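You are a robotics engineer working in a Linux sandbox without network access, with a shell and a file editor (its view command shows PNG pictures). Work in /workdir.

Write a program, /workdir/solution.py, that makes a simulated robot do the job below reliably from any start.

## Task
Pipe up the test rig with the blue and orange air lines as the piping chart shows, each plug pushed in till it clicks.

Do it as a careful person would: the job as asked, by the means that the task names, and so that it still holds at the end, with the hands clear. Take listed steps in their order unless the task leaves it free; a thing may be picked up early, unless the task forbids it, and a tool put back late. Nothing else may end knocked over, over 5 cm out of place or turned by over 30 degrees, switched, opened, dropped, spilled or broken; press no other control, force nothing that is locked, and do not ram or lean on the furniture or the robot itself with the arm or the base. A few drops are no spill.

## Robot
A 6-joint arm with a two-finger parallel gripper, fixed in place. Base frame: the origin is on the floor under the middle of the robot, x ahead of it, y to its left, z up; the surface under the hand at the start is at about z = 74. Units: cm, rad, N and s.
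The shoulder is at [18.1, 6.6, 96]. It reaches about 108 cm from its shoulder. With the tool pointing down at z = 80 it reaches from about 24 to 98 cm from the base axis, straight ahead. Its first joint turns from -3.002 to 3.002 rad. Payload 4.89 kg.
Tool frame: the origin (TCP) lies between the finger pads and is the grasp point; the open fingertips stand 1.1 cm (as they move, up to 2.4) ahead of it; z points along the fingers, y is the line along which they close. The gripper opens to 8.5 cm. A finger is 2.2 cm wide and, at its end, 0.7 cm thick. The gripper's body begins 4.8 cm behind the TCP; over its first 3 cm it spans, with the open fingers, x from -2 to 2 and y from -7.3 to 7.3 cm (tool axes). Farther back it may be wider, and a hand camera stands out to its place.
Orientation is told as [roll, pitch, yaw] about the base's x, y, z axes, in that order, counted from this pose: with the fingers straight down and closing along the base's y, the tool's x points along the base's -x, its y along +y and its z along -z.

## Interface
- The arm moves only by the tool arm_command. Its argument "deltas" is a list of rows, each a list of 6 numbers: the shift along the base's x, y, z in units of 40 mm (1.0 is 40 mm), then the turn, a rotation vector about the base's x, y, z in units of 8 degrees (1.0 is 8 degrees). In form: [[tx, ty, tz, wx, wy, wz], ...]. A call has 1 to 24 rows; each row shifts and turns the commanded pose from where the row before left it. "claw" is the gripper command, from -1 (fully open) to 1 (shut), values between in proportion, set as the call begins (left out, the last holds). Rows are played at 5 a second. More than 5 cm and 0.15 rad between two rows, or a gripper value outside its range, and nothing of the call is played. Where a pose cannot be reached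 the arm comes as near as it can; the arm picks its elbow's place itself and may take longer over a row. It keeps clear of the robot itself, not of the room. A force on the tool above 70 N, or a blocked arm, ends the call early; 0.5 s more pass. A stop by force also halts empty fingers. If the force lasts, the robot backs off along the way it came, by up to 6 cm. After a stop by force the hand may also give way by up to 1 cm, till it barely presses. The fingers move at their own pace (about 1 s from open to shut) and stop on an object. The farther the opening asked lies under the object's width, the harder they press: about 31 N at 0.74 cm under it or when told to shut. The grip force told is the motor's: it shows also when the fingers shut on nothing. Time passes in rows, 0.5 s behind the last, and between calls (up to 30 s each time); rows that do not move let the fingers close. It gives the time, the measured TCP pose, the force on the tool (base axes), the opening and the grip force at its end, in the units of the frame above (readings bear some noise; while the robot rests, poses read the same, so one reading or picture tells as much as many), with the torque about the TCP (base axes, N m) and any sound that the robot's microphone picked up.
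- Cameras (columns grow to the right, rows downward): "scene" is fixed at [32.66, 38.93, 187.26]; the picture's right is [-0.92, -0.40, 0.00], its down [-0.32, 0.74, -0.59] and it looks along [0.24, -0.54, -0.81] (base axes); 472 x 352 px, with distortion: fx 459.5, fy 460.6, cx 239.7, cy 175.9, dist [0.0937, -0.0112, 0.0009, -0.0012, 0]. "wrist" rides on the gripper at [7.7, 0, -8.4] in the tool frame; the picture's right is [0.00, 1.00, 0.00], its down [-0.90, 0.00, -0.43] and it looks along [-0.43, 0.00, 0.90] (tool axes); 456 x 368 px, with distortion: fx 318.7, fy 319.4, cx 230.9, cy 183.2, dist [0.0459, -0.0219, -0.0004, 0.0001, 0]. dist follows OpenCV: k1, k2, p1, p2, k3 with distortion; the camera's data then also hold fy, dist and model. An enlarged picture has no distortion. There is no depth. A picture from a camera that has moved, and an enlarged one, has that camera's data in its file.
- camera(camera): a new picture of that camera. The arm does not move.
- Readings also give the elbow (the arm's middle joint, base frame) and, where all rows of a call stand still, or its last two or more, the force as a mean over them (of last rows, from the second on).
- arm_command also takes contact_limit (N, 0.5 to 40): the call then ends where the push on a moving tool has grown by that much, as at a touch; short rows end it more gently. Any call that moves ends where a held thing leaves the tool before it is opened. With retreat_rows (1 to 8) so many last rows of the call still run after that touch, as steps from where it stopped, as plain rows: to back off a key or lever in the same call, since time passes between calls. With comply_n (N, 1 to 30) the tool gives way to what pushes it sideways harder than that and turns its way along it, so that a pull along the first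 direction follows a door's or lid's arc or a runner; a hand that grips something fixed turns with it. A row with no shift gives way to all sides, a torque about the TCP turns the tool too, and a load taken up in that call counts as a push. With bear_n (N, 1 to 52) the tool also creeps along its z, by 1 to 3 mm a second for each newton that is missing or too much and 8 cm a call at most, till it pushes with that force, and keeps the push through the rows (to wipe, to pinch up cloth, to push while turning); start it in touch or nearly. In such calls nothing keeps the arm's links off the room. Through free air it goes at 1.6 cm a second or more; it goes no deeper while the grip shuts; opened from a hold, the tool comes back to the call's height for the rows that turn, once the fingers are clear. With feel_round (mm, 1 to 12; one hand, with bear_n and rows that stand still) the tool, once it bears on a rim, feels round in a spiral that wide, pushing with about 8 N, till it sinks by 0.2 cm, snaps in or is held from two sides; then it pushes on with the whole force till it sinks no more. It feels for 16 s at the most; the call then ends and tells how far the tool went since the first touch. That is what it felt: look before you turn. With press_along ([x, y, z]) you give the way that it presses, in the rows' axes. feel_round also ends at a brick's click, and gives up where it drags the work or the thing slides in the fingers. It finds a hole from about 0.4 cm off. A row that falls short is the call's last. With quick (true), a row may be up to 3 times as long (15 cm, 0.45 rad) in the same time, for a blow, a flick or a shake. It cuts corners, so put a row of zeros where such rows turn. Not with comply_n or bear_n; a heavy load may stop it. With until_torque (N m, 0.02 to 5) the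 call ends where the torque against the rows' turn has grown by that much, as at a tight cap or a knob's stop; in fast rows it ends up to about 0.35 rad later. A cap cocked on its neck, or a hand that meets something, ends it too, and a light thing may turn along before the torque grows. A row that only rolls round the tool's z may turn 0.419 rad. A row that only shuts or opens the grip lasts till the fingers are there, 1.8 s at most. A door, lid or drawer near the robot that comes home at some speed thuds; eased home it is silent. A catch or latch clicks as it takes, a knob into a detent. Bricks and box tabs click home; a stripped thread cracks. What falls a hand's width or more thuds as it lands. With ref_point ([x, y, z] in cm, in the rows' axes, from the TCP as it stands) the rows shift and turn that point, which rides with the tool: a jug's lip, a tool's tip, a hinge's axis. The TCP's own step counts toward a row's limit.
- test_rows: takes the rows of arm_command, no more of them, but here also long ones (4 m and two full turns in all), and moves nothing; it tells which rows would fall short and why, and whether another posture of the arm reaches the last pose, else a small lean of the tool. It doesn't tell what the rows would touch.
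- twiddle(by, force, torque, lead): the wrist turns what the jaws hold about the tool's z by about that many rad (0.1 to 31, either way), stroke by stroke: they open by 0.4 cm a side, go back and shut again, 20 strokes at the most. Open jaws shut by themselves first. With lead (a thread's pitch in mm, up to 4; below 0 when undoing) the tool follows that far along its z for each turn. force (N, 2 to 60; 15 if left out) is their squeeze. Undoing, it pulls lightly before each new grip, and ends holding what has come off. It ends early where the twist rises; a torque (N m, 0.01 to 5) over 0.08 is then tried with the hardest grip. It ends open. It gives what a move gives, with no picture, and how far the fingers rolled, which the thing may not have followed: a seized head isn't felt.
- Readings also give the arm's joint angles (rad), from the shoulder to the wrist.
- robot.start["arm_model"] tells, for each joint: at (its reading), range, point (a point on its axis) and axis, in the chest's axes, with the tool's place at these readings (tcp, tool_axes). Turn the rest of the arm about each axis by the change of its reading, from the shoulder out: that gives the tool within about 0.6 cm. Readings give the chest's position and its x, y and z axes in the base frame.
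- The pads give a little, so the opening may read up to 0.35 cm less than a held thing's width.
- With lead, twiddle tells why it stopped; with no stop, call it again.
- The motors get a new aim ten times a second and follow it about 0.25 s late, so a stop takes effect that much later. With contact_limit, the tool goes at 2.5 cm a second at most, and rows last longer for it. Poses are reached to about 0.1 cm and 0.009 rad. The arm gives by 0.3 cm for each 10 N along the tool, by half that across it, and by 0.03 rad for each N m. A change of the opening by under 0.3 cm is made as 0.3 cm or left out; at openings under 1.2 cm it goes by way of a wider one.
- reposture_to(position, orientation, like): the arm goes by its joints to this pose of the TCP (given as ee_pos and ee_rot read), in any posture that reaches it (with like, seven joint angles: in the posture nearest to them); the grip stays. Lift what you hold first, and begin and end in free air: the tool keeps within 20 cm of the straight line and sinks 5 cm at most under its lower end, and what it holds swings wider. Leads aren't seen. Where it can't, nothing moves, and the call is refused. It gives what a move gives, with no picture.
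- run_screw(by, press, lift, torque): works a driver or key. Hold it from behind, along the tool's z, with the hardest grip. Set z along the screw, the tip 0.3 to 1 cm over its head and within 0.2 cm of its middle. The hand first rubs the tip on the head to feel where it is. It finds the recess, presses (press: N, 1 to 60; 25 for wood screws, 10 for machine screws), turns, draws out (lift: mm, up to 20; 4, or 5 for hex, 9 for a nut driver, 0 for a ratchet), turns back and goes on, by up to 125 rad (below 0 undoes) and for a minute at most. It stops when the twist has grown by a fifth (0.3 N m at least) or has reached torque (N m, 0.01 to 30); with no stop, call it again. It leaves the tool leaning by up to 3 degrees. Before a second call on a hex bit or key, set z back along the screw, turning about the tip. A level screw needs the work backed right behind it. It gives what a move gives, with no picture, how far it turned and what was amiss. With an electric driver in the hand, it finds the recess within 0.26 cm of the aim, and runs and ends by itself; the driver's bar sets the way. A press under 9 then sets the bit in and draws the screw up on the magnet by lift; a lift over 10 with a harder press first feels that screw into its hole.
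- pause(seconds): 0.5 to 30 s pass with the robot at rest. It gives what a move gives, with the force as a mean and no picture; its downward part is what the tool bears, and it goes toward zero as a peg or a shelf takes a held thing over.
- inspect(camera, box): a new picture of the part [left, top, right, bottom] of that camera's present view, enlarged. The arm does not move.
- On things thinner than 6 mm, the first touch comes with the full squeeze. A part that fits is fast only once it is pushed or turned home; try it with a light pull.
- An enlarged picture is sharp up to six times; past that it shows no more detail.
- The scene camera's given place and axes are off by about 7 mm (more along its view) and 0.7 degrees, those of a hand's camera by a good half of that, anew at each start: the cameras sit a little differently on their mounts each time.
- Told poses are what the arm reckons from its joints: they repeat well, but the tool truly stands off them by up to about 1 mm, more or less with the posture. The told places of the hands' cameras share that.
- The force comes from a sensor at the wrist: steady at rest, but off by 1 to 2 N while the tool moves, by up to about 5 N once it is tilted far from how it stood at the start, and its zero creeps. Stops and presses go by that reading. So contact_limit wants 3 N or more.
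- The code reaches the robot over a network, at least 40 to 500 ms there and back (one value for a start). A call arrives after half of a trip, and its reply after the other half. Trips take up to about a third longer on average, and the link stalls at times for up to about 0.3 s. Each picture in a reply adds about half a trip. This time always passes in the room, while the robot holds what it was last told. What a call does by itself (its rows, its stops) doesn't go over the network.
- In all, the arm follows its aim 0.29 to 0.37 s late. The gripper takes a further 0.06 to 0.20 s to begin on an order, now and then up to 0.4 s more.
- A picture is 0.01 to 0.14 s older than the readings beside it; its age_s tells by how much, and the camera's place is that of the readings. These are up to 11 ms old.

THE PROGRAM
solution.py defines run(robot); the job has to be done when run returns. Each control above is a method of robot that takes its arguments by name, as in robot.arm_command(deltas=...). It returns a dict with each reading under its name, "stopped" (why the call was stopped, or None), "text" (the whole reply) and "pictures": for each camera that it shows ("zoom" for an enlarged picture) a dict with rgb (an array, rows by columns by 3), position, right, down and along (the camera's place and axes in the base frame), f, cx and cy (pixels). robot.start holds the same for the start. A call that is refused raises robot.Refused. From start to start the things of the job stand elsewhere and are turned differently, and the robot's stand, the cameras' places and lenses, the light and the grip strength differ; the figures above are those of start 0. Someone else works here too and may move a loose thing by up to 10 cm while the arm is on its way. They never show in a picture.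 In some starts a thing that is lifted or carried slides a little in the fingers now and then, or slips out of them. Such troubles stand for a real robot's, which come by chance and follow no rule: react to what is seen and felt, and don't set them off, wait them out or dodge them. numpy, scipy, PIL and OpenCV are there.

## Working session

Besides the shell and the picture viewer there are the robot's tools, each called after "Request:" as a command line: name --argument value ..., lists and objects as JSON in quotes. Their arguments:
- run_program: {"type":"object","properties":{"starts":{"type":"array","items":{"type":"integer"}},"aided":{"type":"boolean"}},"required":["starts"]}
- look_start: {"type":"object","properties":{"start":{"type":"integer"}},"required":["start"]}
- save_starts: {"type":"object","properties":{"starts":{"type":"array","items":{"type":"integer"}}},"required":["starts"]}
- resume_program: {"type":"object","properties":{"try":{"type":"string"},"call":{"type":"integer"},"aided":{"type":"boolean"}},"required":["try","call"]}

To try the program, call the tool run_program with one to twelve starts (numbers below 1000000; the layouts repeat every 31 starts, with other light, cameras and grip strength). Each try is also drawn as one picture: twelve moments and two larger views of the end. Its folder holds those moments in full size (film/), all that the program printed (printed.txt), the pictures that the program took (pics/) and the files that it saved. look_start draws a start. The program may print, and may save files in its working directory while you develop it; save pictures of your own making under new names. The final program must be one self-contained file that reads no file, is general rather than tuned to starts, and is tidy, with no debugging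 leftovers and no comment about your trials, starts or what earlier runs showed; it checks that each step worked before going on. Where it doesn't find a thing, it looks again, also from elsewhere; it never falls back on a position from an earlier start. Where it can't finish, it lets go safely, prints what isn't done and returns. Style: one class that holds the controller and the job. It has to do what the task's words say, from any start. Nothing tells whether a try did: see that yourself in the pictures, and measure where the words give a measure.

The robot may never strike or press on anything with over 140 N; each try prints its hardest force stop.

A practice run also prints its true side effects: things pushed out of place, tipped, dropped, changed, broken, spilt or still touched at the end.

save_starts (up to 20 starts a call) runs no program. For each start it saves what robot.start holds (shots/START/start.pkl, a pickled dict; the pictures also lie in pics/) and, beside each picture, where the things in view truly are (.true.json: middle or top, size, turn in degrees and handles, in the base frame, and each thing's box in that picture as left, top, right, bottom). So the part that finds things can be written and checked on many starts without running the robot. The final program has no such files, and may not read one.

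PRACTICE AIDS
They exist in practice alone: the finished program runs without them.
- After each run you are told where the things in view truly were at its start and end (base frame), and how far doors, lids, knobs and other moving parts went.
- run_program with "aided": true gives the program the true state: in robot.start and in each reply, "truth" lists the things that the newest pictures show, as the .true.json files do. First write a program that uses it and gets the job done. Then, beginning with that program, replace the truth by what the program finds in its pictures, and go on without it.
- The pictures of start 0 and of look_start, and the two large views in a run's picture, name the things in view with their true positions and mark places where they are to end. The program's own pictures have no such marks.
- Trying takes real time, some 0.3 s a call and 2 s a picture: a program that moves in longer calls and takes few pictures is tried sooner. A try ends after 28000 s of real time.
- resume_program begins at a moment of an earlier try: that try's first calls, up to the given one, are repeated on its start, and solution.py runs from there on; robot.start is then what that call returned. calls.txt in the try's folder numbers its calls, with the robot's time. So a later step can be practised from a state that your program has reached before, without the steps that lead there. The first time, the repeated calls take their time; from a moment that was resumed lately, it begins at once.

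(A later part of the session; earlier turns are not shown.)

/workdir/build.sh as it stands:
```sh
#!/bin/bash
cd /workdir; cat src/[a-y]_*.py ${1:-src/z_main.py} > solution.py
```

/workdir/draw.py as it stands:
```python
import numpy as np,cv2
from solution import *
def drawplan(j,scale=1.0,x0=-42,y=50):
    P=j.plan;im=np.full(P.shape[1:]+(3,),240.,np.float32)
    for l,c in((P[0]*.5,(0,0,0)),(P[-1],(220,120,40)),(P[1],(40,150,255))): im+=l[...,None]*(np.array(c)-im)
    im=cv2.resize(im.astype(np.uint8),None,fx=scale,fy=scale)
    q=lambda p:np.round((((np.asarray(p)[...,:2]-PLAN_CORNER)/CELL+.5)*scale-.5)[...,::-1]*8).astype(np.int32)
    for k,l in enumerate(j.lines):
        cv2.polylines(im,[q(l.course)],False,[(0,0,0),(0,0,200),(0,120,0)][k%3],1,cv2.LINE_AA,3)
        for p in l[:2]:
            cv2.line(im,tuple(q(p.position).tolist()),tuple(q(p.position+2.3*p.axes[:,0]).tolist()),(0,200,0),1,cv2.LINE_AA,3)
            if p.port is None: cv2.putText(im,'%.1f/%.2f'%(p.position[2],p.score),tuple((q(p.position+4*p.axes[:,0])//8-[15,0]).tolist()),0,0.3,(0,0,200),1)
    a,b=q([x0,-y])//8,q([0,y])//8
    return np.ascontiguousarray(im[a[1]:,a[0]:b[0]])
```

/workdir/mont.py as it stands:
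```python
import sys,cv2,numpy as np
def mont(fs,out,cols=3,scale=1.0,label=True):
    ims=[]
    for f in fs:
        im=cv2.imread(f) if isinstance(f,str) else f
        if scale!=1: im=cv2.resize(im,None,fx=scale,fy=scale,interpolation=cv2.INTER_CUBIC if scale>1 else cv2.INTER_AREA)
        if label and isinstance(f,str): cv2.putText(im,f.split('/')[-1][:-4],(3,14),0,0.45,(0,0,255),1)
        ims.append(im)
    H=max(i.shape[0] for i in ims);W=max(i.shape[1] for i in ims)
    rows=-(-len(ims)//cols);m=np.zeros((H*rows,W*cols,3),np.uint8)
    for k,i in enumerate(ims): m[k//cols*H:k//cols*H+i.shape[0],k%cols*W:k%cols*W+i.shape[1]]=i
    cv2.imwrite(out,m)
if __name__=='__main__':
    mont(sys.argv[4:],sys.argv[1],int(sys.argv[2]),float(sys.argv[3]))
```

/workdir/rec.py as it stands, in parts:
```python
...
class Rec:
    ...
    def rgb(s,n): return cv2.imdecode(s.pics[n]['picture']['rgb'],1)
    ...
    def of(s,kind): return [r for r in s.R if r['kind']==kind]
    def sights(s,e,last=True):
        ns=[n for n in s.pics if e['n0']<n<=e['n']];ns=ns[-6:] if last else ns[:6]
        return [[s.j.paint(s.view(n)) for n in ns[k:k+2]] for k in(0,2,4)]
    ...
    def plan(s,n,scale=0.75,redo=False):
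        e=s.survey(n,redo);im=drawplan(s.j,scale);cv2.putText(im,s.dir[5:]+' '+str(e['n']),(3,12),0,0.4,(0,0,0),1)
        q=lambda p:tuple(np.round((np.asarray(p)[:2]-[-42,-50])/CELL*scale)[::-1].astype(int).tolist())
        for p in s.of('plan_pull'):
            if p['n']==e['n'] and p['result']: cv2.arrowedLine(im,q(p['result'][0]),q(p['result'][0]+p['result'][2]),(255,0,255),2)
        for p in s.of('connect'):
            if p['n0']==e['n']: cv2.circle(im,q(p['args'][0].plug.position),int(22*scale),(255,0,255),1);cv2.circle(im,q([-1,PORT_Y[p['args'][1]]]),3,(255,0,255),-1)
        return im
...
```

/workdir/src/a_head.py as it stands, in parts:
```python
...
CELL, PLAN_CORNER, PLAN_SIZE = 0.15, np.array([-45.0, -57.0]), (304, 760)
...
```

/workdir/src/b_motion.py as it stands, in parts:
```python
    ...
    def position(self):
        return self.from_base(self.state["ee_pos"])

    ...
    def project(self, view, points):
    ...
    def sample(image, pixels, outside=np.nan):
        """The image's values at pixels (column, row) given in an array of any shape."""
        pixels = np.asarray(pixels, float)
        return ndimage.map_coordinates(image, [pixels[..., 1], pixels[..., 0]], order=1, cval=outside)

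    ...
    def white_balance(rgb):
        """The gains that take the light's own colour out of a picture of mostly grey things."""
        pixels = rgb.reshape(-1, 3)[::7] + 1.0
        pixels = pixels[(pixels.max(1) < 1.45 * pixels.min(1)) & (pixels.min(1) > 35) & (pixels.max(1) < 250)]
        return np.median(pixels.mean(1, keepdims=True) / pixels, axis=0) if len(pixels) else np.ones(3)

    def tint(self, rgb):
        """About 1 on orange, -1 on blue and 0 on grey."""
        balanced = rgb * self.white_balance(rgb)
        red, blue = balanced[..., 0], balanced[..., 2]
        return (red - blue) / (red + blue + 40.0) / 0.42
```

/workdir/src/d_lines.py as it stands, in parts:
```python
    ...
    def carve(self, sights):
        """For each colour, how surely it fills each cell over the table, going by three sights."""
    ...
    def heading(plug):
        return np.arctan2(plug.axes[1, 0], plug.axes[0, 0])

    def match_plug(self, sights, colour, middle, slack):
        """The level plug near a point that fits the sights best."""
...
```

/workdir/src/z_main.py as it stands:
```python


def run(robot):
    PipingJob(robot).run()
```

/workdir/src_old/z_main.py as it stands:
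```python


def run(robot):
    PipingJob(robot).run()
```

Request:
run_program --starts '[0,1,2,3,4,5,7,9]' --aided true

```text
start 0: the program ran to its end; ended at 1285 s after 580 calls; force stops 0; side effects: none; picture: runs/015_start0/film.png
truly, at the start (base frame, cm): blue air line middle [52.9, -33.0, 74.3]; blue line plug middle [65.8, -34.0, 74.7], turned -107.0 degrees; blue line plug middle [64.1, -39.3, 74.7], turned -107.0 degrees; orange air line middle [50.2, -24.0, 74.3]; orange line plug middle [63.1, -23.2, 74.7], turned -99.0 degrees; orange line plug middle [62.2, -28.7, 74.7], turned -99.0 degrees; blue air line middle [54.4, -1.8, 74.3]; blue line plug middle [67.2, -2.9, 74.7], turned -107.0 degrees; blue line plug middle [65.5, -8.2, 74.7], turned -107.0 degrees; orange air line middle [56.7, -18.2, 74.3]; orange line plug middle [67.4, -13.9, 74.7], turned -62.0 degrees; orange line plug middle [70.0, -18.8, 74.7], turned -62.0 degrees; blue air line middle [51.6, -52.0, 74.4]; blue line plug middle [63.5, -57.1, 74.7], turned -123.0 degrees; blue line plug middle [60.1, -61.4, 74.7], turned -128.0 degrees; orange air line middle [56.7, -55.8, 74.4]
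truly, at the end (base frame, cm): blue air line middle [63.8, -31.9, 76.3]; blue line plug middle [73.5, -16.9, 78.2], turned -90.0 degrees; blue line plug middle [73.5, -46.9, 78.2], turned -90.0 degrees; orange air line middle [63.8, -36.1, 76.6]; orange line plug middle [73.6, -21.1, 78.2], turned -90.0 degrees; orange line plug middle [73.6, -51.1, 78.2], turned -91.0 degrees; blue air line middle [62.2, -15.4, 75.9]; blue line plug middle [73.6, -4.4, 78.2], turned -90.0 degrees; blue line plug middle [73.5, -25.9, 78.2], turned -90.0 degrees; orange air line middle [62.5, -17.9, 76.0]; orange line plug middle [73.6, -8.6, 78.2], turned -90.0 degrees; orange line plug middle [73.6, -30.1, 78.2], turned -90.0 degrees; blue air line middle [62.9, -47.9, 76.3]; blue line plug middle [73.6, -34.9, 78.2], turned -90.0 degrees; blue line plug middle [73.5, -60.9, 78.2], turned -90.0 degrees; orange air line middle [61.9, -47.7, 75.8]
seated 12 calls 580 sim 1284.3 real 1670

start 1: the program ran to its end; ended at 1723 s after 901 calls; force stops 0; side effects: none; picture: runs/015_start1/film.png
truly, at the start (base frame, cm): blue air line middle [56.5, -42.0, 74.3]; blue line plug middle [66.0, -33.6, 74.7], turned -63.0 degrees; blue line plug middle [69.1, -38.3, 74.7], turned -60.0 degrees; orange air line middle [51.4, -29.0, 74.3]; orange line plug middle [62.2, -22.0, 74.7], turned -70.0 degrees; orange line plug middle [64.2, -27.2, 74.7], turned -70.0 degrees; blue air line middle [47.6, 3.4, 74.4]; blue line plug middle [60.0, -0.5, 74.7], turned -120.0 degrees; blue line plug middle [57.0, -5.4, 74.7], turned -120.0 degrees; orange air line middle [56.3, -7.0, 74.3]; orange line plug middle [68.7, -10.5, 74.7], turned -118.0 degrees; orange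 line plug middle [66.0, -15.4, 74.7], turned -118.0 degrees; blue air line middle [48.4, -57.7, 74.3]; blue line plug middle [60.9, -58.8, 74.7], turned -107.0 degrees; blue line plug middle [60.0, -64.3, 74.7], turned -109.0 degrees; orange air line middle [59.6, -60.6, 75.0]
truly, at the end (base frame, cm): blue air line middle [46.4, -57.0, 74.3]; blue line plug middle [53.9, -43.7, 74.7], turned -34.0 degrees; blue line plug middle [53.1, -50.9, 74.7], turned -15.0 degrees; orange air line middle [63.8, -36.1, 76.4]; orange line plug middle [73.6, -21.1, 78.2], turned -89.0 degrees; orange line plug middle [73.4, -51.1, 78.2], turned -90.0 degrees; blue air line middle [62.1, -15.2, 76.2]; blue line plug middle [73.5, -4.4, 78.2], turned -90.0 degrees; blue line plug middle [73.6, -25.9, 78.2], turned -90.0 degrees; orange air line middle [62.2, -19.2, 76.1]; orange line plug middle [73.5, -8.6, 78.2], turned -90.0 degrees; orange line plug middle [73.6, -30.1, 78.2], turned -90.0 degrees; blue air line middle [59.5, -45.2, 75.6]; blue line plug middle [73.5, -34.9, 78.2], turned -90.0 degrees; blue line plug middle [66.1, -61.5, 74.7], turned -131.0 degrees; orange air line middle [61.9, -47.5, 76.3]
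Not done: the blue line between ports 1 and 5, counted from the left.
Not done: the blue line between ports 3 and 9, counted from the left.
Not done: the blue line between ports 7 and 12, counted from the left.
seated 9 calls 901 sim 1722.5 real 2335

start 2: the program ran to its end; ended at 1179 s after 586 calls; force stops 0; side effects: none; picture: runs/015_start2/film.png
truly, at the start (base frame, cm): blue air line middle [57.4, -29.4, 74.4]; blue line plug middle [69.9, -31.1, 74.7], turned -112.0 degrees; blue line plug middle [68.2, -37.0, 74.7], turned -116.0 degrees; orange air line middle [61.2, -27.9, 74.4]; orange line plug middle [71.7, -20.4, 74.7], turned -71.0 degrees; orange line plug middle [73.8, -25.7, 74.7], turned -63.0 degrees; blue air line middle [56.0, 0.0, 74.3]; blue line plug middle [68.3, 3.7, 74.7], turned -83.0 degrees; blue line plug middle [68.7, -1.9, 74.7], turned -89.0 degrees; orange air line middle [55.6, -9.3, 74.3]; orange line plug middle [68.4, -8.4, 74.7], turned -98.0 degrees; orange line plug middle [67.6, -13.9, 74.7], turned -102.0 degrees; blue air line middle [62.8, -56.2, 74.4]; blue line plug middle [75.8, -56.1, 74.7], turned -95.0 degrees; blue line plug middle [74.6, -61.3, 74.7], turned -102.0 degrees; orange air line middle [61.7, -50.7, 74.4]
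truly, at the end (base frame, cm): blue air line middle [68.9, -26.5, 76.0]; blue line plug middle [78.5, -11.9, 78.2], turned -90.0 degrees; blue line plug middle [78.5, -41.9, 78.2], turned -90.0 degrees; orange air line middle [68.9, -31.2, 76.4]; orange line plug middle [78.5, -16.1, 78.2], turned -90.0 degrees; orange line plug middle [78.5, -46.1, 78.2], turned -90.0 degrees; blue air line middle [67.2, -10.1, 76.2]; blue line plug middle [78.6, 0.6, 78.2], turned -90.0 degrees; blue line plug middle [78.5, -20.9, 78.2], turned -90.0 degrees; orange air line middle [67.3, -14.4, 75.9]; orange line plug middle [78.6, -3.6, 78.2], turned -90.0 degrees; orange line plug middle [78.6, -25.1, 78.2], turned -90.0 degrees; blue air line middle [67.8, -42.6, 76.3]; blue line plug middle [78.6, -29.9, 78.2], turned -90.0 degrees; blue line plug middle [78.5, -55.9, 78.2], turned -90.0 degrees; orange air line middle [66.8, -42.9, 75.8]
seated 12 calls 586 sim 1178.3 real 1576

start 3: the program ran to its end; ended at 956 s after 462 calls; force stops 0; side effects: none; picture: runs/015_start3/film.png
truly, at the start (base frame, cm): blue air line middle [66.2, -21.9, 74.4]; blue line plug middle [78.5, -23.7, 74.7], turned -111.0 degrees; blue line plug middle [77.4, -29.1, 74.7], turned -110.0 degrees; orange air line middle [66.5, -14.2, 74.4]; orange line plug middle [79.4, -12.3, 74.7], turned -94.0 degrees; orange line plug middle [78.6, -17.7, 74.7], turned -94.0 degrees; blue air line middle [62.2, 1.0, 74.3]; blue line plug middle [75.0, 0.7, 74.7], turned -104.0 degrees; blue line plug middle [73.7, -4.8, 74.7], turned -103.0 degrees; orange air line middle [72.3, -5.8, 74.3]; orange line plug middle [84.2, -0.8, 74.7], turned -80.0 degrees; orange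 line plug middle [85.2, -6.3, 74.7], turned -80.0 degrees; blue air line middle [61.8, -44.9, 74.3]; blue line plug middle [74.1, -48.8, 74.7], turned -120.0 degrees; blue line plug middle [71.3, -53.7, 74.7], turned -120.0 degrees; orange air line middle [64.2, -34.6, 74.3]
truly, at the end (base frame, cm): blue air line middle [78.7, -21.9, 76.6]; blue line plug middle [88.5, -6.9, 78.2], turned -90.0 degrees; blue line plug middle [88.5, -36.9, 78.2], turned -90.0 degrees; orange air line middle [79.0, -26.1, 76.0]; orange line plug middle [88.5, -11.1, 78.2], turned -90.0 degrees; orange line plug middle [88.5, -41.1, 78.2], turned -90.0 degrees; blue air line middle [77.3, -6.2, 76.2]; blue line plug middle [88.6, 5.6, 78.2], turned -90.0 degrees; blue line plug middle [88.5, -15.9, 78.2], turned -90.0 degrees; orange air line middle [77.3, -8.4, 76.2]; orange line plug middle [88.5, 1.4, 78.2], turned -90.0 degrees; orange line plug middle [88.5, -20.1, 78.2], turned -90.0 degrees; blue air line middle [77.9, -37.9, 76.4]; blue line plug middle [88.5, -24.9, 78.2], turned -90.0 degrees; blue line plug middle [88.6, -50.9, 78.2], turned -90.0 degrees; orange air line middle [76.8, -38.0, 75.9]
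seated 12 calls 462 sim 955.2 real 1300

start 4: the program ran to its end; ended at 1176 s after 580 calls; force stops 0; side effects: none; picture: runs/015_start4/film.png
truly, at the start (base frame, cm): blue air line middle [51.4, -42.0, 74.4]; blue line plug middle [61.2, -33.4, 74.7], turned -61.0 degrees; blue line plug middle [63.7, -38.5, 74.7], turned -62.0 degrees; orange air line middle [56.9, -26.0, 74.3]; orange line plug middle [69.8, -26.3, 74.7], turned -104.0 degrees; orange line plug middle [68.5, -31.8, 74.7], turned -104.0 degrees; blue air line middle [42.7, -8.8, 74.2]; blue line plug middle [55.5, -8.8, 74.7], turned -103.0 degrees; blue line plug middle [54.4, -14.3, 74.7], turned -102.0 degrees; orange air line middle [57.6, -8.4, 74.3]; orange line plug middle [70.2, -5.5, 74.7], turned -89.0 degrees; orange line plug middle [70.2, -11.1, 74.7], turned -89.0 degrees; blue air line middle [58.5, -69.1, 74.3]; blue line plug middle [70.0, -63.4, 74.7], turned -76.0 degrees; blue line plug middle [71.4, -68.8, 74.7], turned -76.0 degrees; orange air line middle [46.0, -44.8, 74.3]
truly, at the end (base frame, cm): blue air line middle [63.9, -32.4, 76.1]; blue line plug middle [73.6, -16.9, 78.2], turned -90.0 degrees; blue line plug middle [73.6, -46.9, 78.2], turned -91.0 degrees; orange air line middle [64.1, -35.6, 76.2]; orange line plug middle [73.5, -21.1, 78.2], turned -90.0 degrees; orange line plug middle [73.6, -51.1, 78.2], turned -90.0 degrees; blue air line middle [62.1, -15.2, 76.2]; blue line plug middle [73.5, -4.4, 78.2], turned -90.0 degrees; blue line plug middle [73.5, -25.9, 78.2], turned -90.0 degrees; orange air line middle [62.2, -19.5, 76.1]; orange line plug middle [73.6, -8.6, 78.2], turned -90.0 degrees; orange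 line plug middle [73.6, -30.1, 78.2], turned -90.0 degrees; blue air line middle [63.9, -48.3, 76.6]; blue line plug middle [73.5, -34.9, 78.2], turned -90.0 degrees; blue line plug middle [73.5, -60.9, 78.2], turned -90.0 degrees; orange air line middle [61.8, -47.7, 76.0]
seated 12 calls 580 sim 1176.0 real 1644

start 5: the program ran to its end; ended at 931 s after 458 calls; force stops 0; side effects: none; picture: runs/015_start5/film.png
truly, at the start (base frame, cm): blue air line middle [60.5, -35.3, 74.3]; blue line plug middle [72.7, -31.1, 74.7], turned -83.0 degrees; blue line plug middle [73.3, -36.6, 74.7], turned -83.0 degrees; orange air line middle [61.1, -22.8, 74.3]; orange line plug middle [73.6, -19.7, 74.7], turned -89.0 degrees; orange line plug middle [73.7, -25.3, 74.7], turned -89.0 degrees; blue air line middle [53.8, -2.5, 74.3]; blue line plug middle [66.3, 1.4, 74.7], turned -86.0 degrees; blue line plug middle [66.4, -4.3, 74.7], turned -86.0 degrees; orange air line middle [60.9, -4.2, 74.3]; orange line plug middle [73.9, -3.7, 74.7], turned -101.0 degrees; orange line plug middle [72.7, -9.1, 74.7], turned -100.0 degrees; blue air line middle [59.2, -57.7, 74.3]; blue line plug middle [71.0, -52.4, 74.7], turned -78.0 degrees; blue line plug middle [72.1, -57.9, 74.7], turned -78.0 degrees; orange air line middle [66.6, -40.6, 74.3]
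truly, at the end (base frame, cm): blue air line middle [73.9, -27.7, 76.4]; blue line plug middle [83.4, -11.9, 78.2], turned -90.0 degrees; blue line plug middle [83.5, -41.9, 78.2], turned -90.0 degrees; orange air line middle [74.0, -30.4, 76.3]; orange line plug middle [83.5, -16.1, 78.2], turned -90.0 degrees; orange line plug middle [83.6, -46.1, 78.2], turned -90.0 degrees; blue air line middle [72.2, -10.0, 76.1]; blue line plug middle [83.5, 0.6, 78.2], turned -90.0 degrees; blue line plug middle [83.6, -20.9, 78.2], turned -90.0 degrees; orange air line middle [72.2, -13.9, 76.0]; orange line plug middle [83.5, -3.6, 78.2], turned -90.0 degrees; orange line plug middle [83.6, -25.1, 78.2], turned -91.0 degrees; blue air line middle [72.8, -43.0, 76.5]; blue line plug middle [83.5, -29.9, 78.2], turned -90.0 degrees; blue line plug middle [83.5, -55.9, 78.2], turned -90.0 degrees; orange air line middle [72.2, -45.0, 75.9]
seated 12 calls 458 sim 930.3 real 1278

start 7: the program ran to its end; ended at 1102 s after 456 calls; force stops 0; side effects: none; picture: runs/015_start7/film.png
truly, at the start (base frame, cm): blue air line middle [67.4, -25.8, 74.3]; blue line plug middle [80.1, -29.5, 74.7], turned -119.0 degrees; blue line plug middle [76.8, -34.1, 74.7], turned -112.0 degrees; orange air line middle [64.5, -22.4, 74.5]; orange line plug middle [75.6, -16.7, 74.7], turned -82.0 degrees; orange line plug middle [77.7, -22.0, 74.7], turned -75.0 degrees; blue air line middle [65.9, 3.0, 74.3]; blue line plug middle [78.4, 6.0, 74.7], turned -89.0 degrees; blue line plug middle [78.5, 0.4, 74.7], turned -89.0 degrees; orange air line middle [57.5, -11.3, 74.3]; orange line plug middle [69.8, -7.3, 74.7], turned -85.0 degrees; orange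 line plug middle [70.3, -12.9, 74.7], turned -85.0 degrees; blue air line middle [56.4, -53.7, 74.3]; blue line plug middle [68.9, -50.8, 74.7], turned -89.0 degrees; blue line plug middle [69.0, -56.4, 74.7], turned -89.0 degrees; orange air line middle [66.6, -48.6, 74.3]
truly, at the end (base frame, cm): blue air line middle [74.1, -27.4, 76.1]; blue line plug middle [83.6, -11.9, 78.2], turned -90.0 degrees; blue line plug middle [83.5, -41.9, 78.2], turned -90.0 degrees; orange air line middle [74.0, -30.5, 76.2]; orange line plug middle [83.5, -16.1, 78.2], turned -90.0 degrees; orange line plug middle [83.5, -46.1, 78.2], turned -90.0 degrees; blue air line middle [72.2, -10.1, 76.2]; blue line plug middle [83.5, 0.6, 78.2], turned -90.0 degrees; blue line plug middle [83.5, -20.9, 78.2], turned -90.0 degrees; orange air line middle [72.3, -14.4, 76.1]; orange line plug middle [83.6, -3.6, 78.2], turned -90.0 degrees; orange line plug middle [83.6, -25.1, 78.2], turned -90.0 degrees; blue air line middle [73.0, -43.0, 76.1]; blue line plug middle [83.5, -29.9, 78.2], turned -90.0 degrees; blue line plug middle [83.6, -55.9, 78.2], turned -90.0 degrees; orange air line middle [75.0, -37.7, 76.2]
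seated 12 calls 456 sim 1100.7 real 1327

start 9: the program ran to its end; ended at 1127 s after 494 calls; force stops 0; side effects: none; picture: runs/015_start9/film.png
truly, at the start (base frame, cm): blue air line middle [68.1, -34.9, 74.3]; blue line plug middle [80.7, -32.4, 74.7], turned -92.0 degrees; blue line plug middle [80.6, -38.0, 74.7], turned -92.0 degrees; orange air line middle [60.7, -27.6, 74.3]; orange line plug middle [72.6, -22.6, 74.7], turned -80.0 degrees; orange line plug middle [73.6, -28.1, 74.7], turned -80.0 degrees; blue air line middle [66.4, -3.1, 74.3]; blue line plug middle [79.1, -0.8, 74.7], turned -92.0 degrees; blue line plug middle [78.9, -6.4, 74.7], turned -92.0 degrees; orange air line middle [64.2, -18.8, 74.3]; orange line plug middle [75.4, -12.5, 74.7], turned -73.0 degrees; orange line plug middle [77.0, -17.9, 74.7], turned -73.0 degrees; blue air line middle [56.4, -58.1, 74.3]; blue line plug middle [69.3, -57.0, 74.7], turned -98.0 degrees; blue line plug middle [68.5, -62.6, 74.7], turned -98.0 degrees; orange air line middle [51.0, -40.7, 74.0]
truly, at the end (base frame, cm): blue air line middle [74.0, -32.5, 76.3]; blue line plug middle [83.5, -16.9, 78.2], turned -90.0 degrees; blue line plug middle [83.5, -46.9, 78.2], turned -90.0 degrees; orange air line middle [73.9, -35.5, 76.2]; orange line plug middle [83.5, -21.1, 78.2], turned -90.0 degrees; orange line plug middle [83.5, -51.1, 78.2], turned -91.0 degrees; blue air line middle [72.2, -16.0, 76.1]; blue line plug middle [83.5, -4.4, 78.2], turned -90.0 degrees; blue line plug middle [83.5, -25.9, 78.2], turned -90.0 degrees; orange air line middle [72.4, -18.3, 76.1]; orange line plug middle [83.5, -8.6, 78.2], turned -90.0 degrees; orange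 line plug middle [83.5, -30.1, 78.2], turned -90.0 degrees; blue air line middle [72.9, -48.0, 76.1]; blue line plug middle [83.5, -34.9, 78.2], turned -90.0 degrees; blue line plug middle [83.6, -60.9, 78.2], turned -90.0 degrees; orange air line middle [71.8, -47.8, 76.1]
seated 12 calls 494 sim 1126.2 real 1372
```

```bash
cd /workdir && ./build.sh && python3 summ.py 015
```

```text
== 015_start0 seated 12 calls 580 sim 1284.3 real 1670
p10@31 | p7@60 | pull p3@88 | pull p3@106 | pull p3@124 | p0@142 | p4@171 | p1@200 | p5@230 | pull p8@258 | p8@275 | p2@304 | pull p11@334 | pull p11@351 | STOP.373 nopick p11@369 | pull p11@386 | pull p6@405 | pull p6@422 | p6@441 | p11@470 | p3@501 | pull p9@531 | p9@549 |
== 015_start1 Not done: the blue line between ports 1 and 5, counted from the left.
Not done: the blue line between ports 3 and 9, counted from the left.
Not done: the blue line between ports 7 and 12, counted from the left.
seated 9 calls 901 sim 1722.5 real 2335
p10@31 | p7@60 | p3@93 | p9@124 | p1@155 | held@195(p-0.540 s1.00) STOP.199 FAIL p5@185 | pull p5@212 | p5@230 | pull p8@258 | resurvey p11@285 | resurvey pull p6@323 | resurvey pull p6@351 | resurvey p6@378 | resurvey p0@417 | resurvey pull p4@456 | resurvey pull p4@483 | resurvey pull p4@510 | resurvey pull p4@536 | resurvey pull p4@563 | resurvey pull p4@590 | resurvey pull p4@617 | resurvey pull p4@644 | resurvey pull p4@671 | resurvey pull STOP.700 p8@698 | resurvey p4@724 | resurvey POP.767 unplug@762 resurvey pull p11@792 | resurvey pull p11@818 | resurvey pull p11@846 | resurvey pull p8@873 | resurvey
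== 015_start2 seated 12 calls 586 sim 1178.3 real 1576
read_wiring:None p8@34 | pull p2@62 | pull p2@80 | pull STOP.100 p2@98 | p2@116 | p10@146 | pull p7@175 | p7@193 | pull p3@222 | p1@240 | pull p5@268 | p5@286 | p3@315 | pull p9@345 | p9@364 | p11@396 | pull p6@425 | pull p6@443 | pull p6@461 | pull p6@479 | p6@497 | p0@528 | p4@556 |
== 015_start3 seated 12 calls 462 sim 955.2 real 1300
p3@31 | p9@60 | p0@91 | p4@119 | p1@149 | held@188(p0.225 s1.00) p5@177 | pull p8@207 | p10@225 | pull p7@254 | pull p7@272 | p7@290 | p8@318 | p2@349 | p11@381 | pull p6@414 | p6@432 |
== 015_start4 seated 12 calls 580 sim 1176.0 real 1644
read_wiring:None held@44(p-0.516 s1.00) STOP.47 FAIL p8@34 | p8@60 | p2@91 | pull p7@120 | p3@139 | p9@167 | p7@198 | p10@228 | p1@258 | pull p5@286 | p5@304 | held@343(p0.356 s1.00) p11@333 | pull STOP.366 p6@362 | pull p6@380 | resurvey pull p6@407 | resurvey pull p6@434 | p6@452 | pull p4@481 | p4@499 | pull p0@530 | p0@548 |
== 015_start5 seated 12 calls 458 sim 930.3 real 1278
p7@31 | p10@60 | pull p8@89 | p3@107 | p9@135 | p1@164 | p5@194 | p0@224 | pull p4@254 | THUD.264 p4@272 | pull p8@302 | p8@320 | p2@350 | p11@381 | pull p6@410 | p6@427 |
== 015_start7 seated 12 calls 456 sim 1100.7 real 1327
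p3@31 | p9@60 | p8@89 | p2@117 | p1@149 | p5@177 | p0@207 | pull p4@235 | pull p4@252 | p4@270 | p10@299 | pull p7@328 | STOP.353(other) FAIL p7@347 | p7@365 | p11@395 | p6@425 |
== 015_start9 seated 12 calls 494 sim 1126.2 real 1372
read_wiring:None p3@34 | p9@63 | p0@95 | pull p4@125 | pull p4@143 | p4@161 | p1@190 | p5@218 | p8@247 | pull p2@276 | p2@294 | p11@323 | p6@353 | STOP.387 nopick p7@383 | pull p7@400 | p7@417 | pull p10@447 | p10@465 |
```

```bash
cd /workdir && python3 rec.py 015:1 plans 212 230 258 285 323 351 378 417 456 483 698 724
```

```text
(no output)
```

View /workdir/v/a.png

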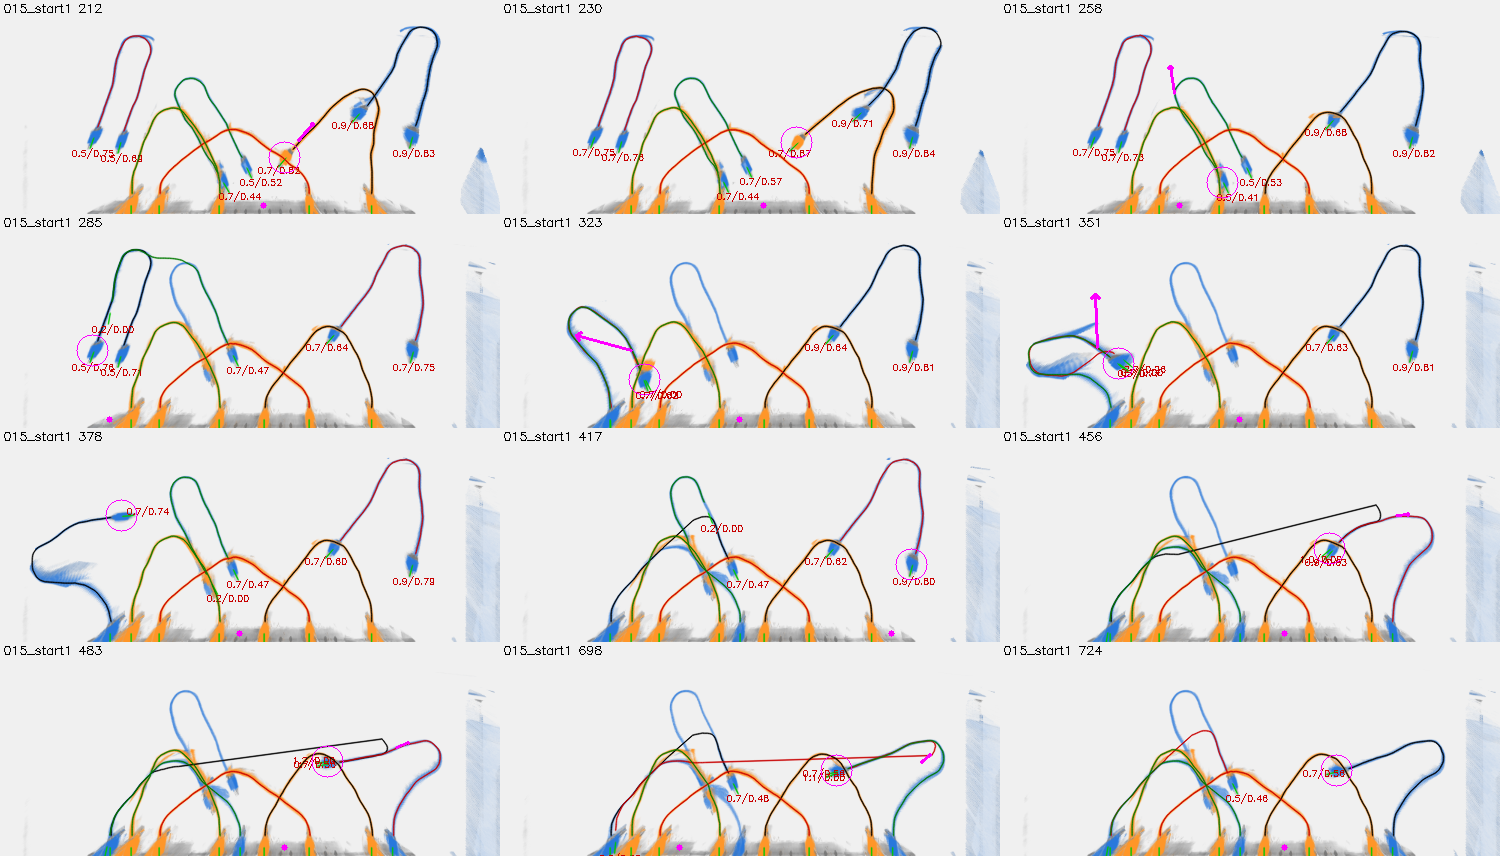

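```bash
cd /workdir && cat > t11.py <<'E'
from rec import *
# t11.py RUN N x y z : crops of all survey views round a point, and the match there
r=Rec(sys.argv[1]);ims=[]
p=np.array(list(map(float,sys.argv[3:6])))
for n in map(int,sys.argv[2].split(',')):
  e=[e for e in r.of('survey') if e['n']<=n][-1];S=r.sights(e,False);j=r.j
  for s in S:
    for v in s:
        u=j.project(v,p)
        if 20<u[0]<436 and 0<u[1]<368:
            ims.append(cv2.resize(cv2.getRectSubPix(v.rgb[...,::-1].astype(np.uint8),(80,80),tuple(u)),None,fx=3,fy=3,interpolation=cv2.INTER_CUBIC));
            ims.append(cv2.resize(cv2.getRectSubPix((v.layers[...,[2,0,1]]*255).astype(np.uint8),(80,80),tuple(u)),None,fx=3,fy=3,interpolation=cv2.INTER_NEAREST));break
  sp=j.carve(S)
  for c in(-1,1):
    b=ndimage.uniform_filter(sp[c],(3,7,7));i=((p[:2]-PLAN_CORNER)/CELL).astype(int);print(c,b[:,i[0]-10:i[0]+10,i[1]-10:i[1]+10].max((1,2)))
    m=j.match_plug(S,c,p,1.5);print(m.position,j.heading(m),m.score)
mont(ims,'v/a.png',6)
E
python3 t11.py 015:1 258,285,417 -9.5 -5 0.7
```

```text
-1 [0.   0.02 0.04 0.08 0.1  0.1  0.07 0.04 0.02 0.01 0.   0.   0.01 0.01 0.02 0.02 0.01 0.01 0.03 0.07 0.11 0.15 0.18 0.18 0.16 0.12 0.08 0.04 0.02 0.01 0.   0.   0.
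 0.  ]
[-8.3 -6.5  0.7] -2.7052603405912112 0.0019744346307782492
1 [0.   0.   0.   0.   0.   0.   0.   0.   0.   0.   0.   0.01 0.05 0.12 0.22 0.32 0.36 0.33 0.25 0.17 0.14 0.11 0.08 0.05 0.02 0.01 0.   0.   0.   0.   0.   0.   0.
 0.  ]
[-8.3 -6.5  0.7] -2.7052603405912112 0.004115877537453002
-1 [0. 0. 0. 0. 0. 0. 0. 0. 0. 0. 0. 0. 0. 0. 0. 0. 0. 0. 0. 0. 0. 0. 0. 0. 0. 0. 0. 0. 0. 0. 0. 0. 0. 0.]
[-9.8 -6.5  0.7] 2.007128639793473 4.285548592767332e-05
1 [0.   0.   0.   0.   0.   0.   0.   0.   0.   0.   0.   0.01 0.03 0.09 0.19 0.28 0.33 0.29 0.2  0.11 0.05 0.02 0.   0.   0.   0.   0.   0.   0.   0.   0.   0.   0.
 0.  ]
[-8.  -6.5  0.7] 0.6981317007977275 0.0019412047238072413
-1 [0.   0.   0.   0.   0.   0.   0.01 0.02 0.04 0.07 0.12 0.17 0.22 0.25 0.23 0.2  0.17 0.11 0.08 0.08 0.09 0.1  0.11 0.11 0.11 0.11 0.09 0.06 0.03 0.02 0.01 0.01 0.01
 0.01]
[-10.4  -6.5   0.7] 0.8726646259971602 0.00717953661674453
1 [0.   0.   0.   0.   0.   0.   0.01 0.01 0.01 0.01 0.01 0.02 0.04 0.11 0.21 0.3  0.33 0.29 0.2  0.11 0.05 0.02 0.   0.   0.   0.   0.   0.   0.   0.   0.   0.   0.
 0.  ]
[-8.  -6.5  0.7] 0.9599310885968765 0.0026687119475600945
```

```bash
cd /workdir && python3 t11.py 015:1 285,417 -12 -8.4 0.7
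```

```text
-1 [0.29 0.31 0.35 0.38 0.39 0.36 0.3  0.23 0.17 0.14 0.11 0.08 0.05 0.02 0.01 0.   0.   0.   0.   0.   0.   0.   0.   0.   0.   0.   0.   0.   0.   0.   0.   0.   0.
 0.  ]
[-10.5   -8.55   0.7 ] 0.5235987755982947 0.14778028113503383
1 [0.46 0.48 0.5  0.54 0.56 0.58 0.62 0.66 0.68 0.67 0.62 0.54 0.46 0.42 0.38 0.34 0.31 0.27 0.23 0.18 0.14 0.1  0.07 0.05 0.03 0.02 0.01 0.01 0.   0.   0.   0.   0.
 0.  ]
[-13.35  -9.3    0.7 ] -3.141592653589793 0.18108962944856827
-1 [0.38 0.4  0.42 0.43 0.42 0.4  0.35 0.3  0.25 0.26 0.28 0.3  0.29 0.28 0.28 0.27 0.27 0.26 0.24 0.22 0.2  0.18 0.15 0.12 0.1  0.08 0.05 0.03 0.01 0.   0.   0.   0.
 0.  ]
[-10.5   -8.55   0.7 ] 0.4363323129985784 0.1648553127973318
1 [0.16 0.16 0.19 0.24 0.3  0.35 0.4  0.41 0.43 0.44 0.44 0.42 0.37 0.32 0.28 0.24 0.21 0.18 0.15 0.13 0.11 0.09 0.06 0.04 0.02 0.01 0.   0.   0.   0.   0.   0.   0.
 0.  ]
[-10.8   -8.55   0.7 ] 0.4363323129985784 0.08775206670185169
```

View /workdir/v/a.png

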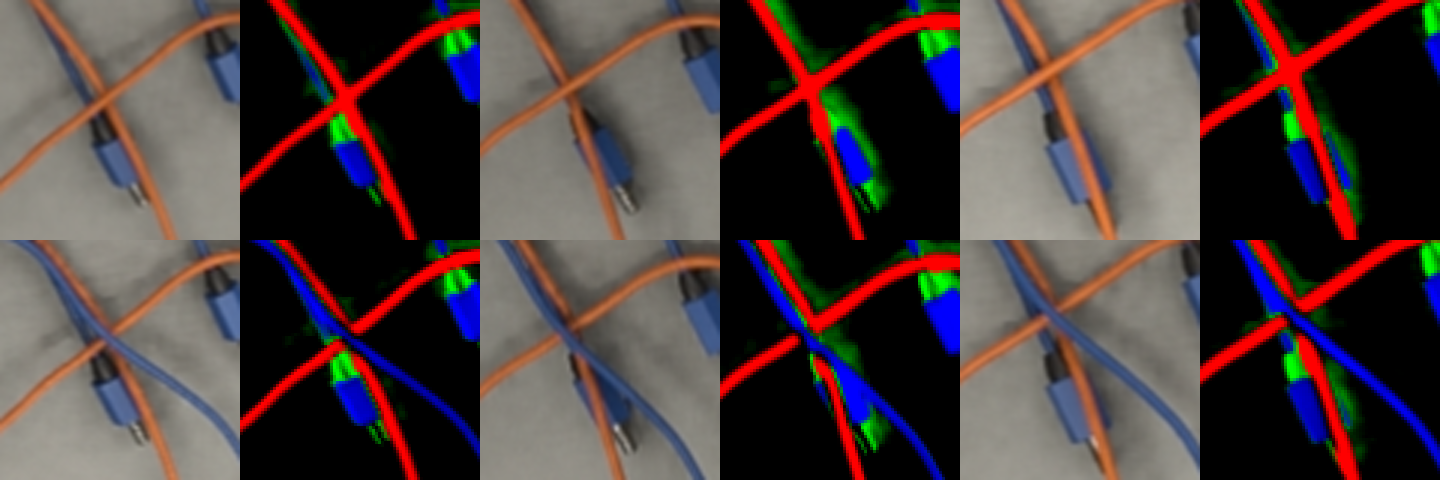

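```bash
cd /workdir && python3 - <<'E'
from rec import *
for n in(0,1,2,3,4,5,7,9):
    r=Rec(f'015:{n}');e=r.of('survey')[0];S=r.sights(e);j=r.j;o={-1:[],1:[]};L={-1:[],1:[]}
    for s in S:
        for v in s:
            t=j.tint(v.rgb)
            for l in e['lines']:
                for p in l[:2]: o[p.colour].append(j.sample(t,j.project(v,p.position[None]))[0])
                u=j.project(v,l.course[5:-5,:3]);L[l.plug.colour]+=list(j.sample(ndimage.maximum_filter(t*l.plug.colour,3),u))
    print(n,[np.nanpercentile(o[c],[15,50,85]) for c in(-1,1)],[np.nanpercentile(L[c],[15,50,85]) for c in(-1,1)],j.white_balance(v.rgb),np.median(v.rgb))
ims=[]
for run,ns in(('015:0',(88,106,124,334,351,369,386,405,422)),('015:2',(62,80,98,425,443,461))):
    r=Rec(run);ims+=[r.plan(n) for n in ns]
mont(ims,'v/a.png',3)
E
```

```text
0 [array([-0.99, -0.85, -0.69]), array([0.99, 1.09, 1.26])] [array([0.68, 0.73, 0.78]), array([0.9 , 0.98, 1.07])] [1.   1.01 1.  ] 135.0
1 [array([-0.98, -0.85, -0.67]), array([1.  , 1.13, 1.28])] [array([0.61, 0.68, 0.75]), array([0.91, 0.99, 1.07])] [0.97 0.99 1.05] 129.0
2 [array([-1.  , -0.86, -0.68]), array([0.82, 1.05, 1.36])] [array([0.65, 0.71, 0.77]), array([0.85, 0.95, 1.06])] [0.99 0.98 1.03] 167.0
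3 [array([-0.98, -0.74, -0.61]), array([0.79, 1.01, 1.27])] [array([0.58, 0.65, 0.72]), array([0.85, 0.93, 1.02])] [0.95 0.98 1.08] 144.0
4 [array([-1.03, -0.86, -0.58]), array([0.65, 1.06, 1.31])] [array([0.55, 0.65, 0.73]), array([0.79, 0.89, 1.01])] [0.98 0.97 1.05] 144.0
5 [array([-1.01, -0.78, -0.61]), array([0.83, 0.97, 1.18])] [array([0.65, 0.72, 0.79]), array([0.88, 0.99, 1.1 ])] [0.95 0.99 1.07] 131.0
7 [array([-1.  , -0.89, -0.71]), array([1.07, 1.19, 1.31])] [array([0.72, 0.78, 0.84]), array([1.03, 1.1 , 1.18])] [0.94 0.99 1.08] 121.0
9 [array([-0.98, -0.87, -0.66]), array([0.87, 0.99, 1.21])] [array([0.62, 0.7 , 0.78]), array([0.92, 1.  , 1.08])] [0.99 1.   1.01] 137.0
```

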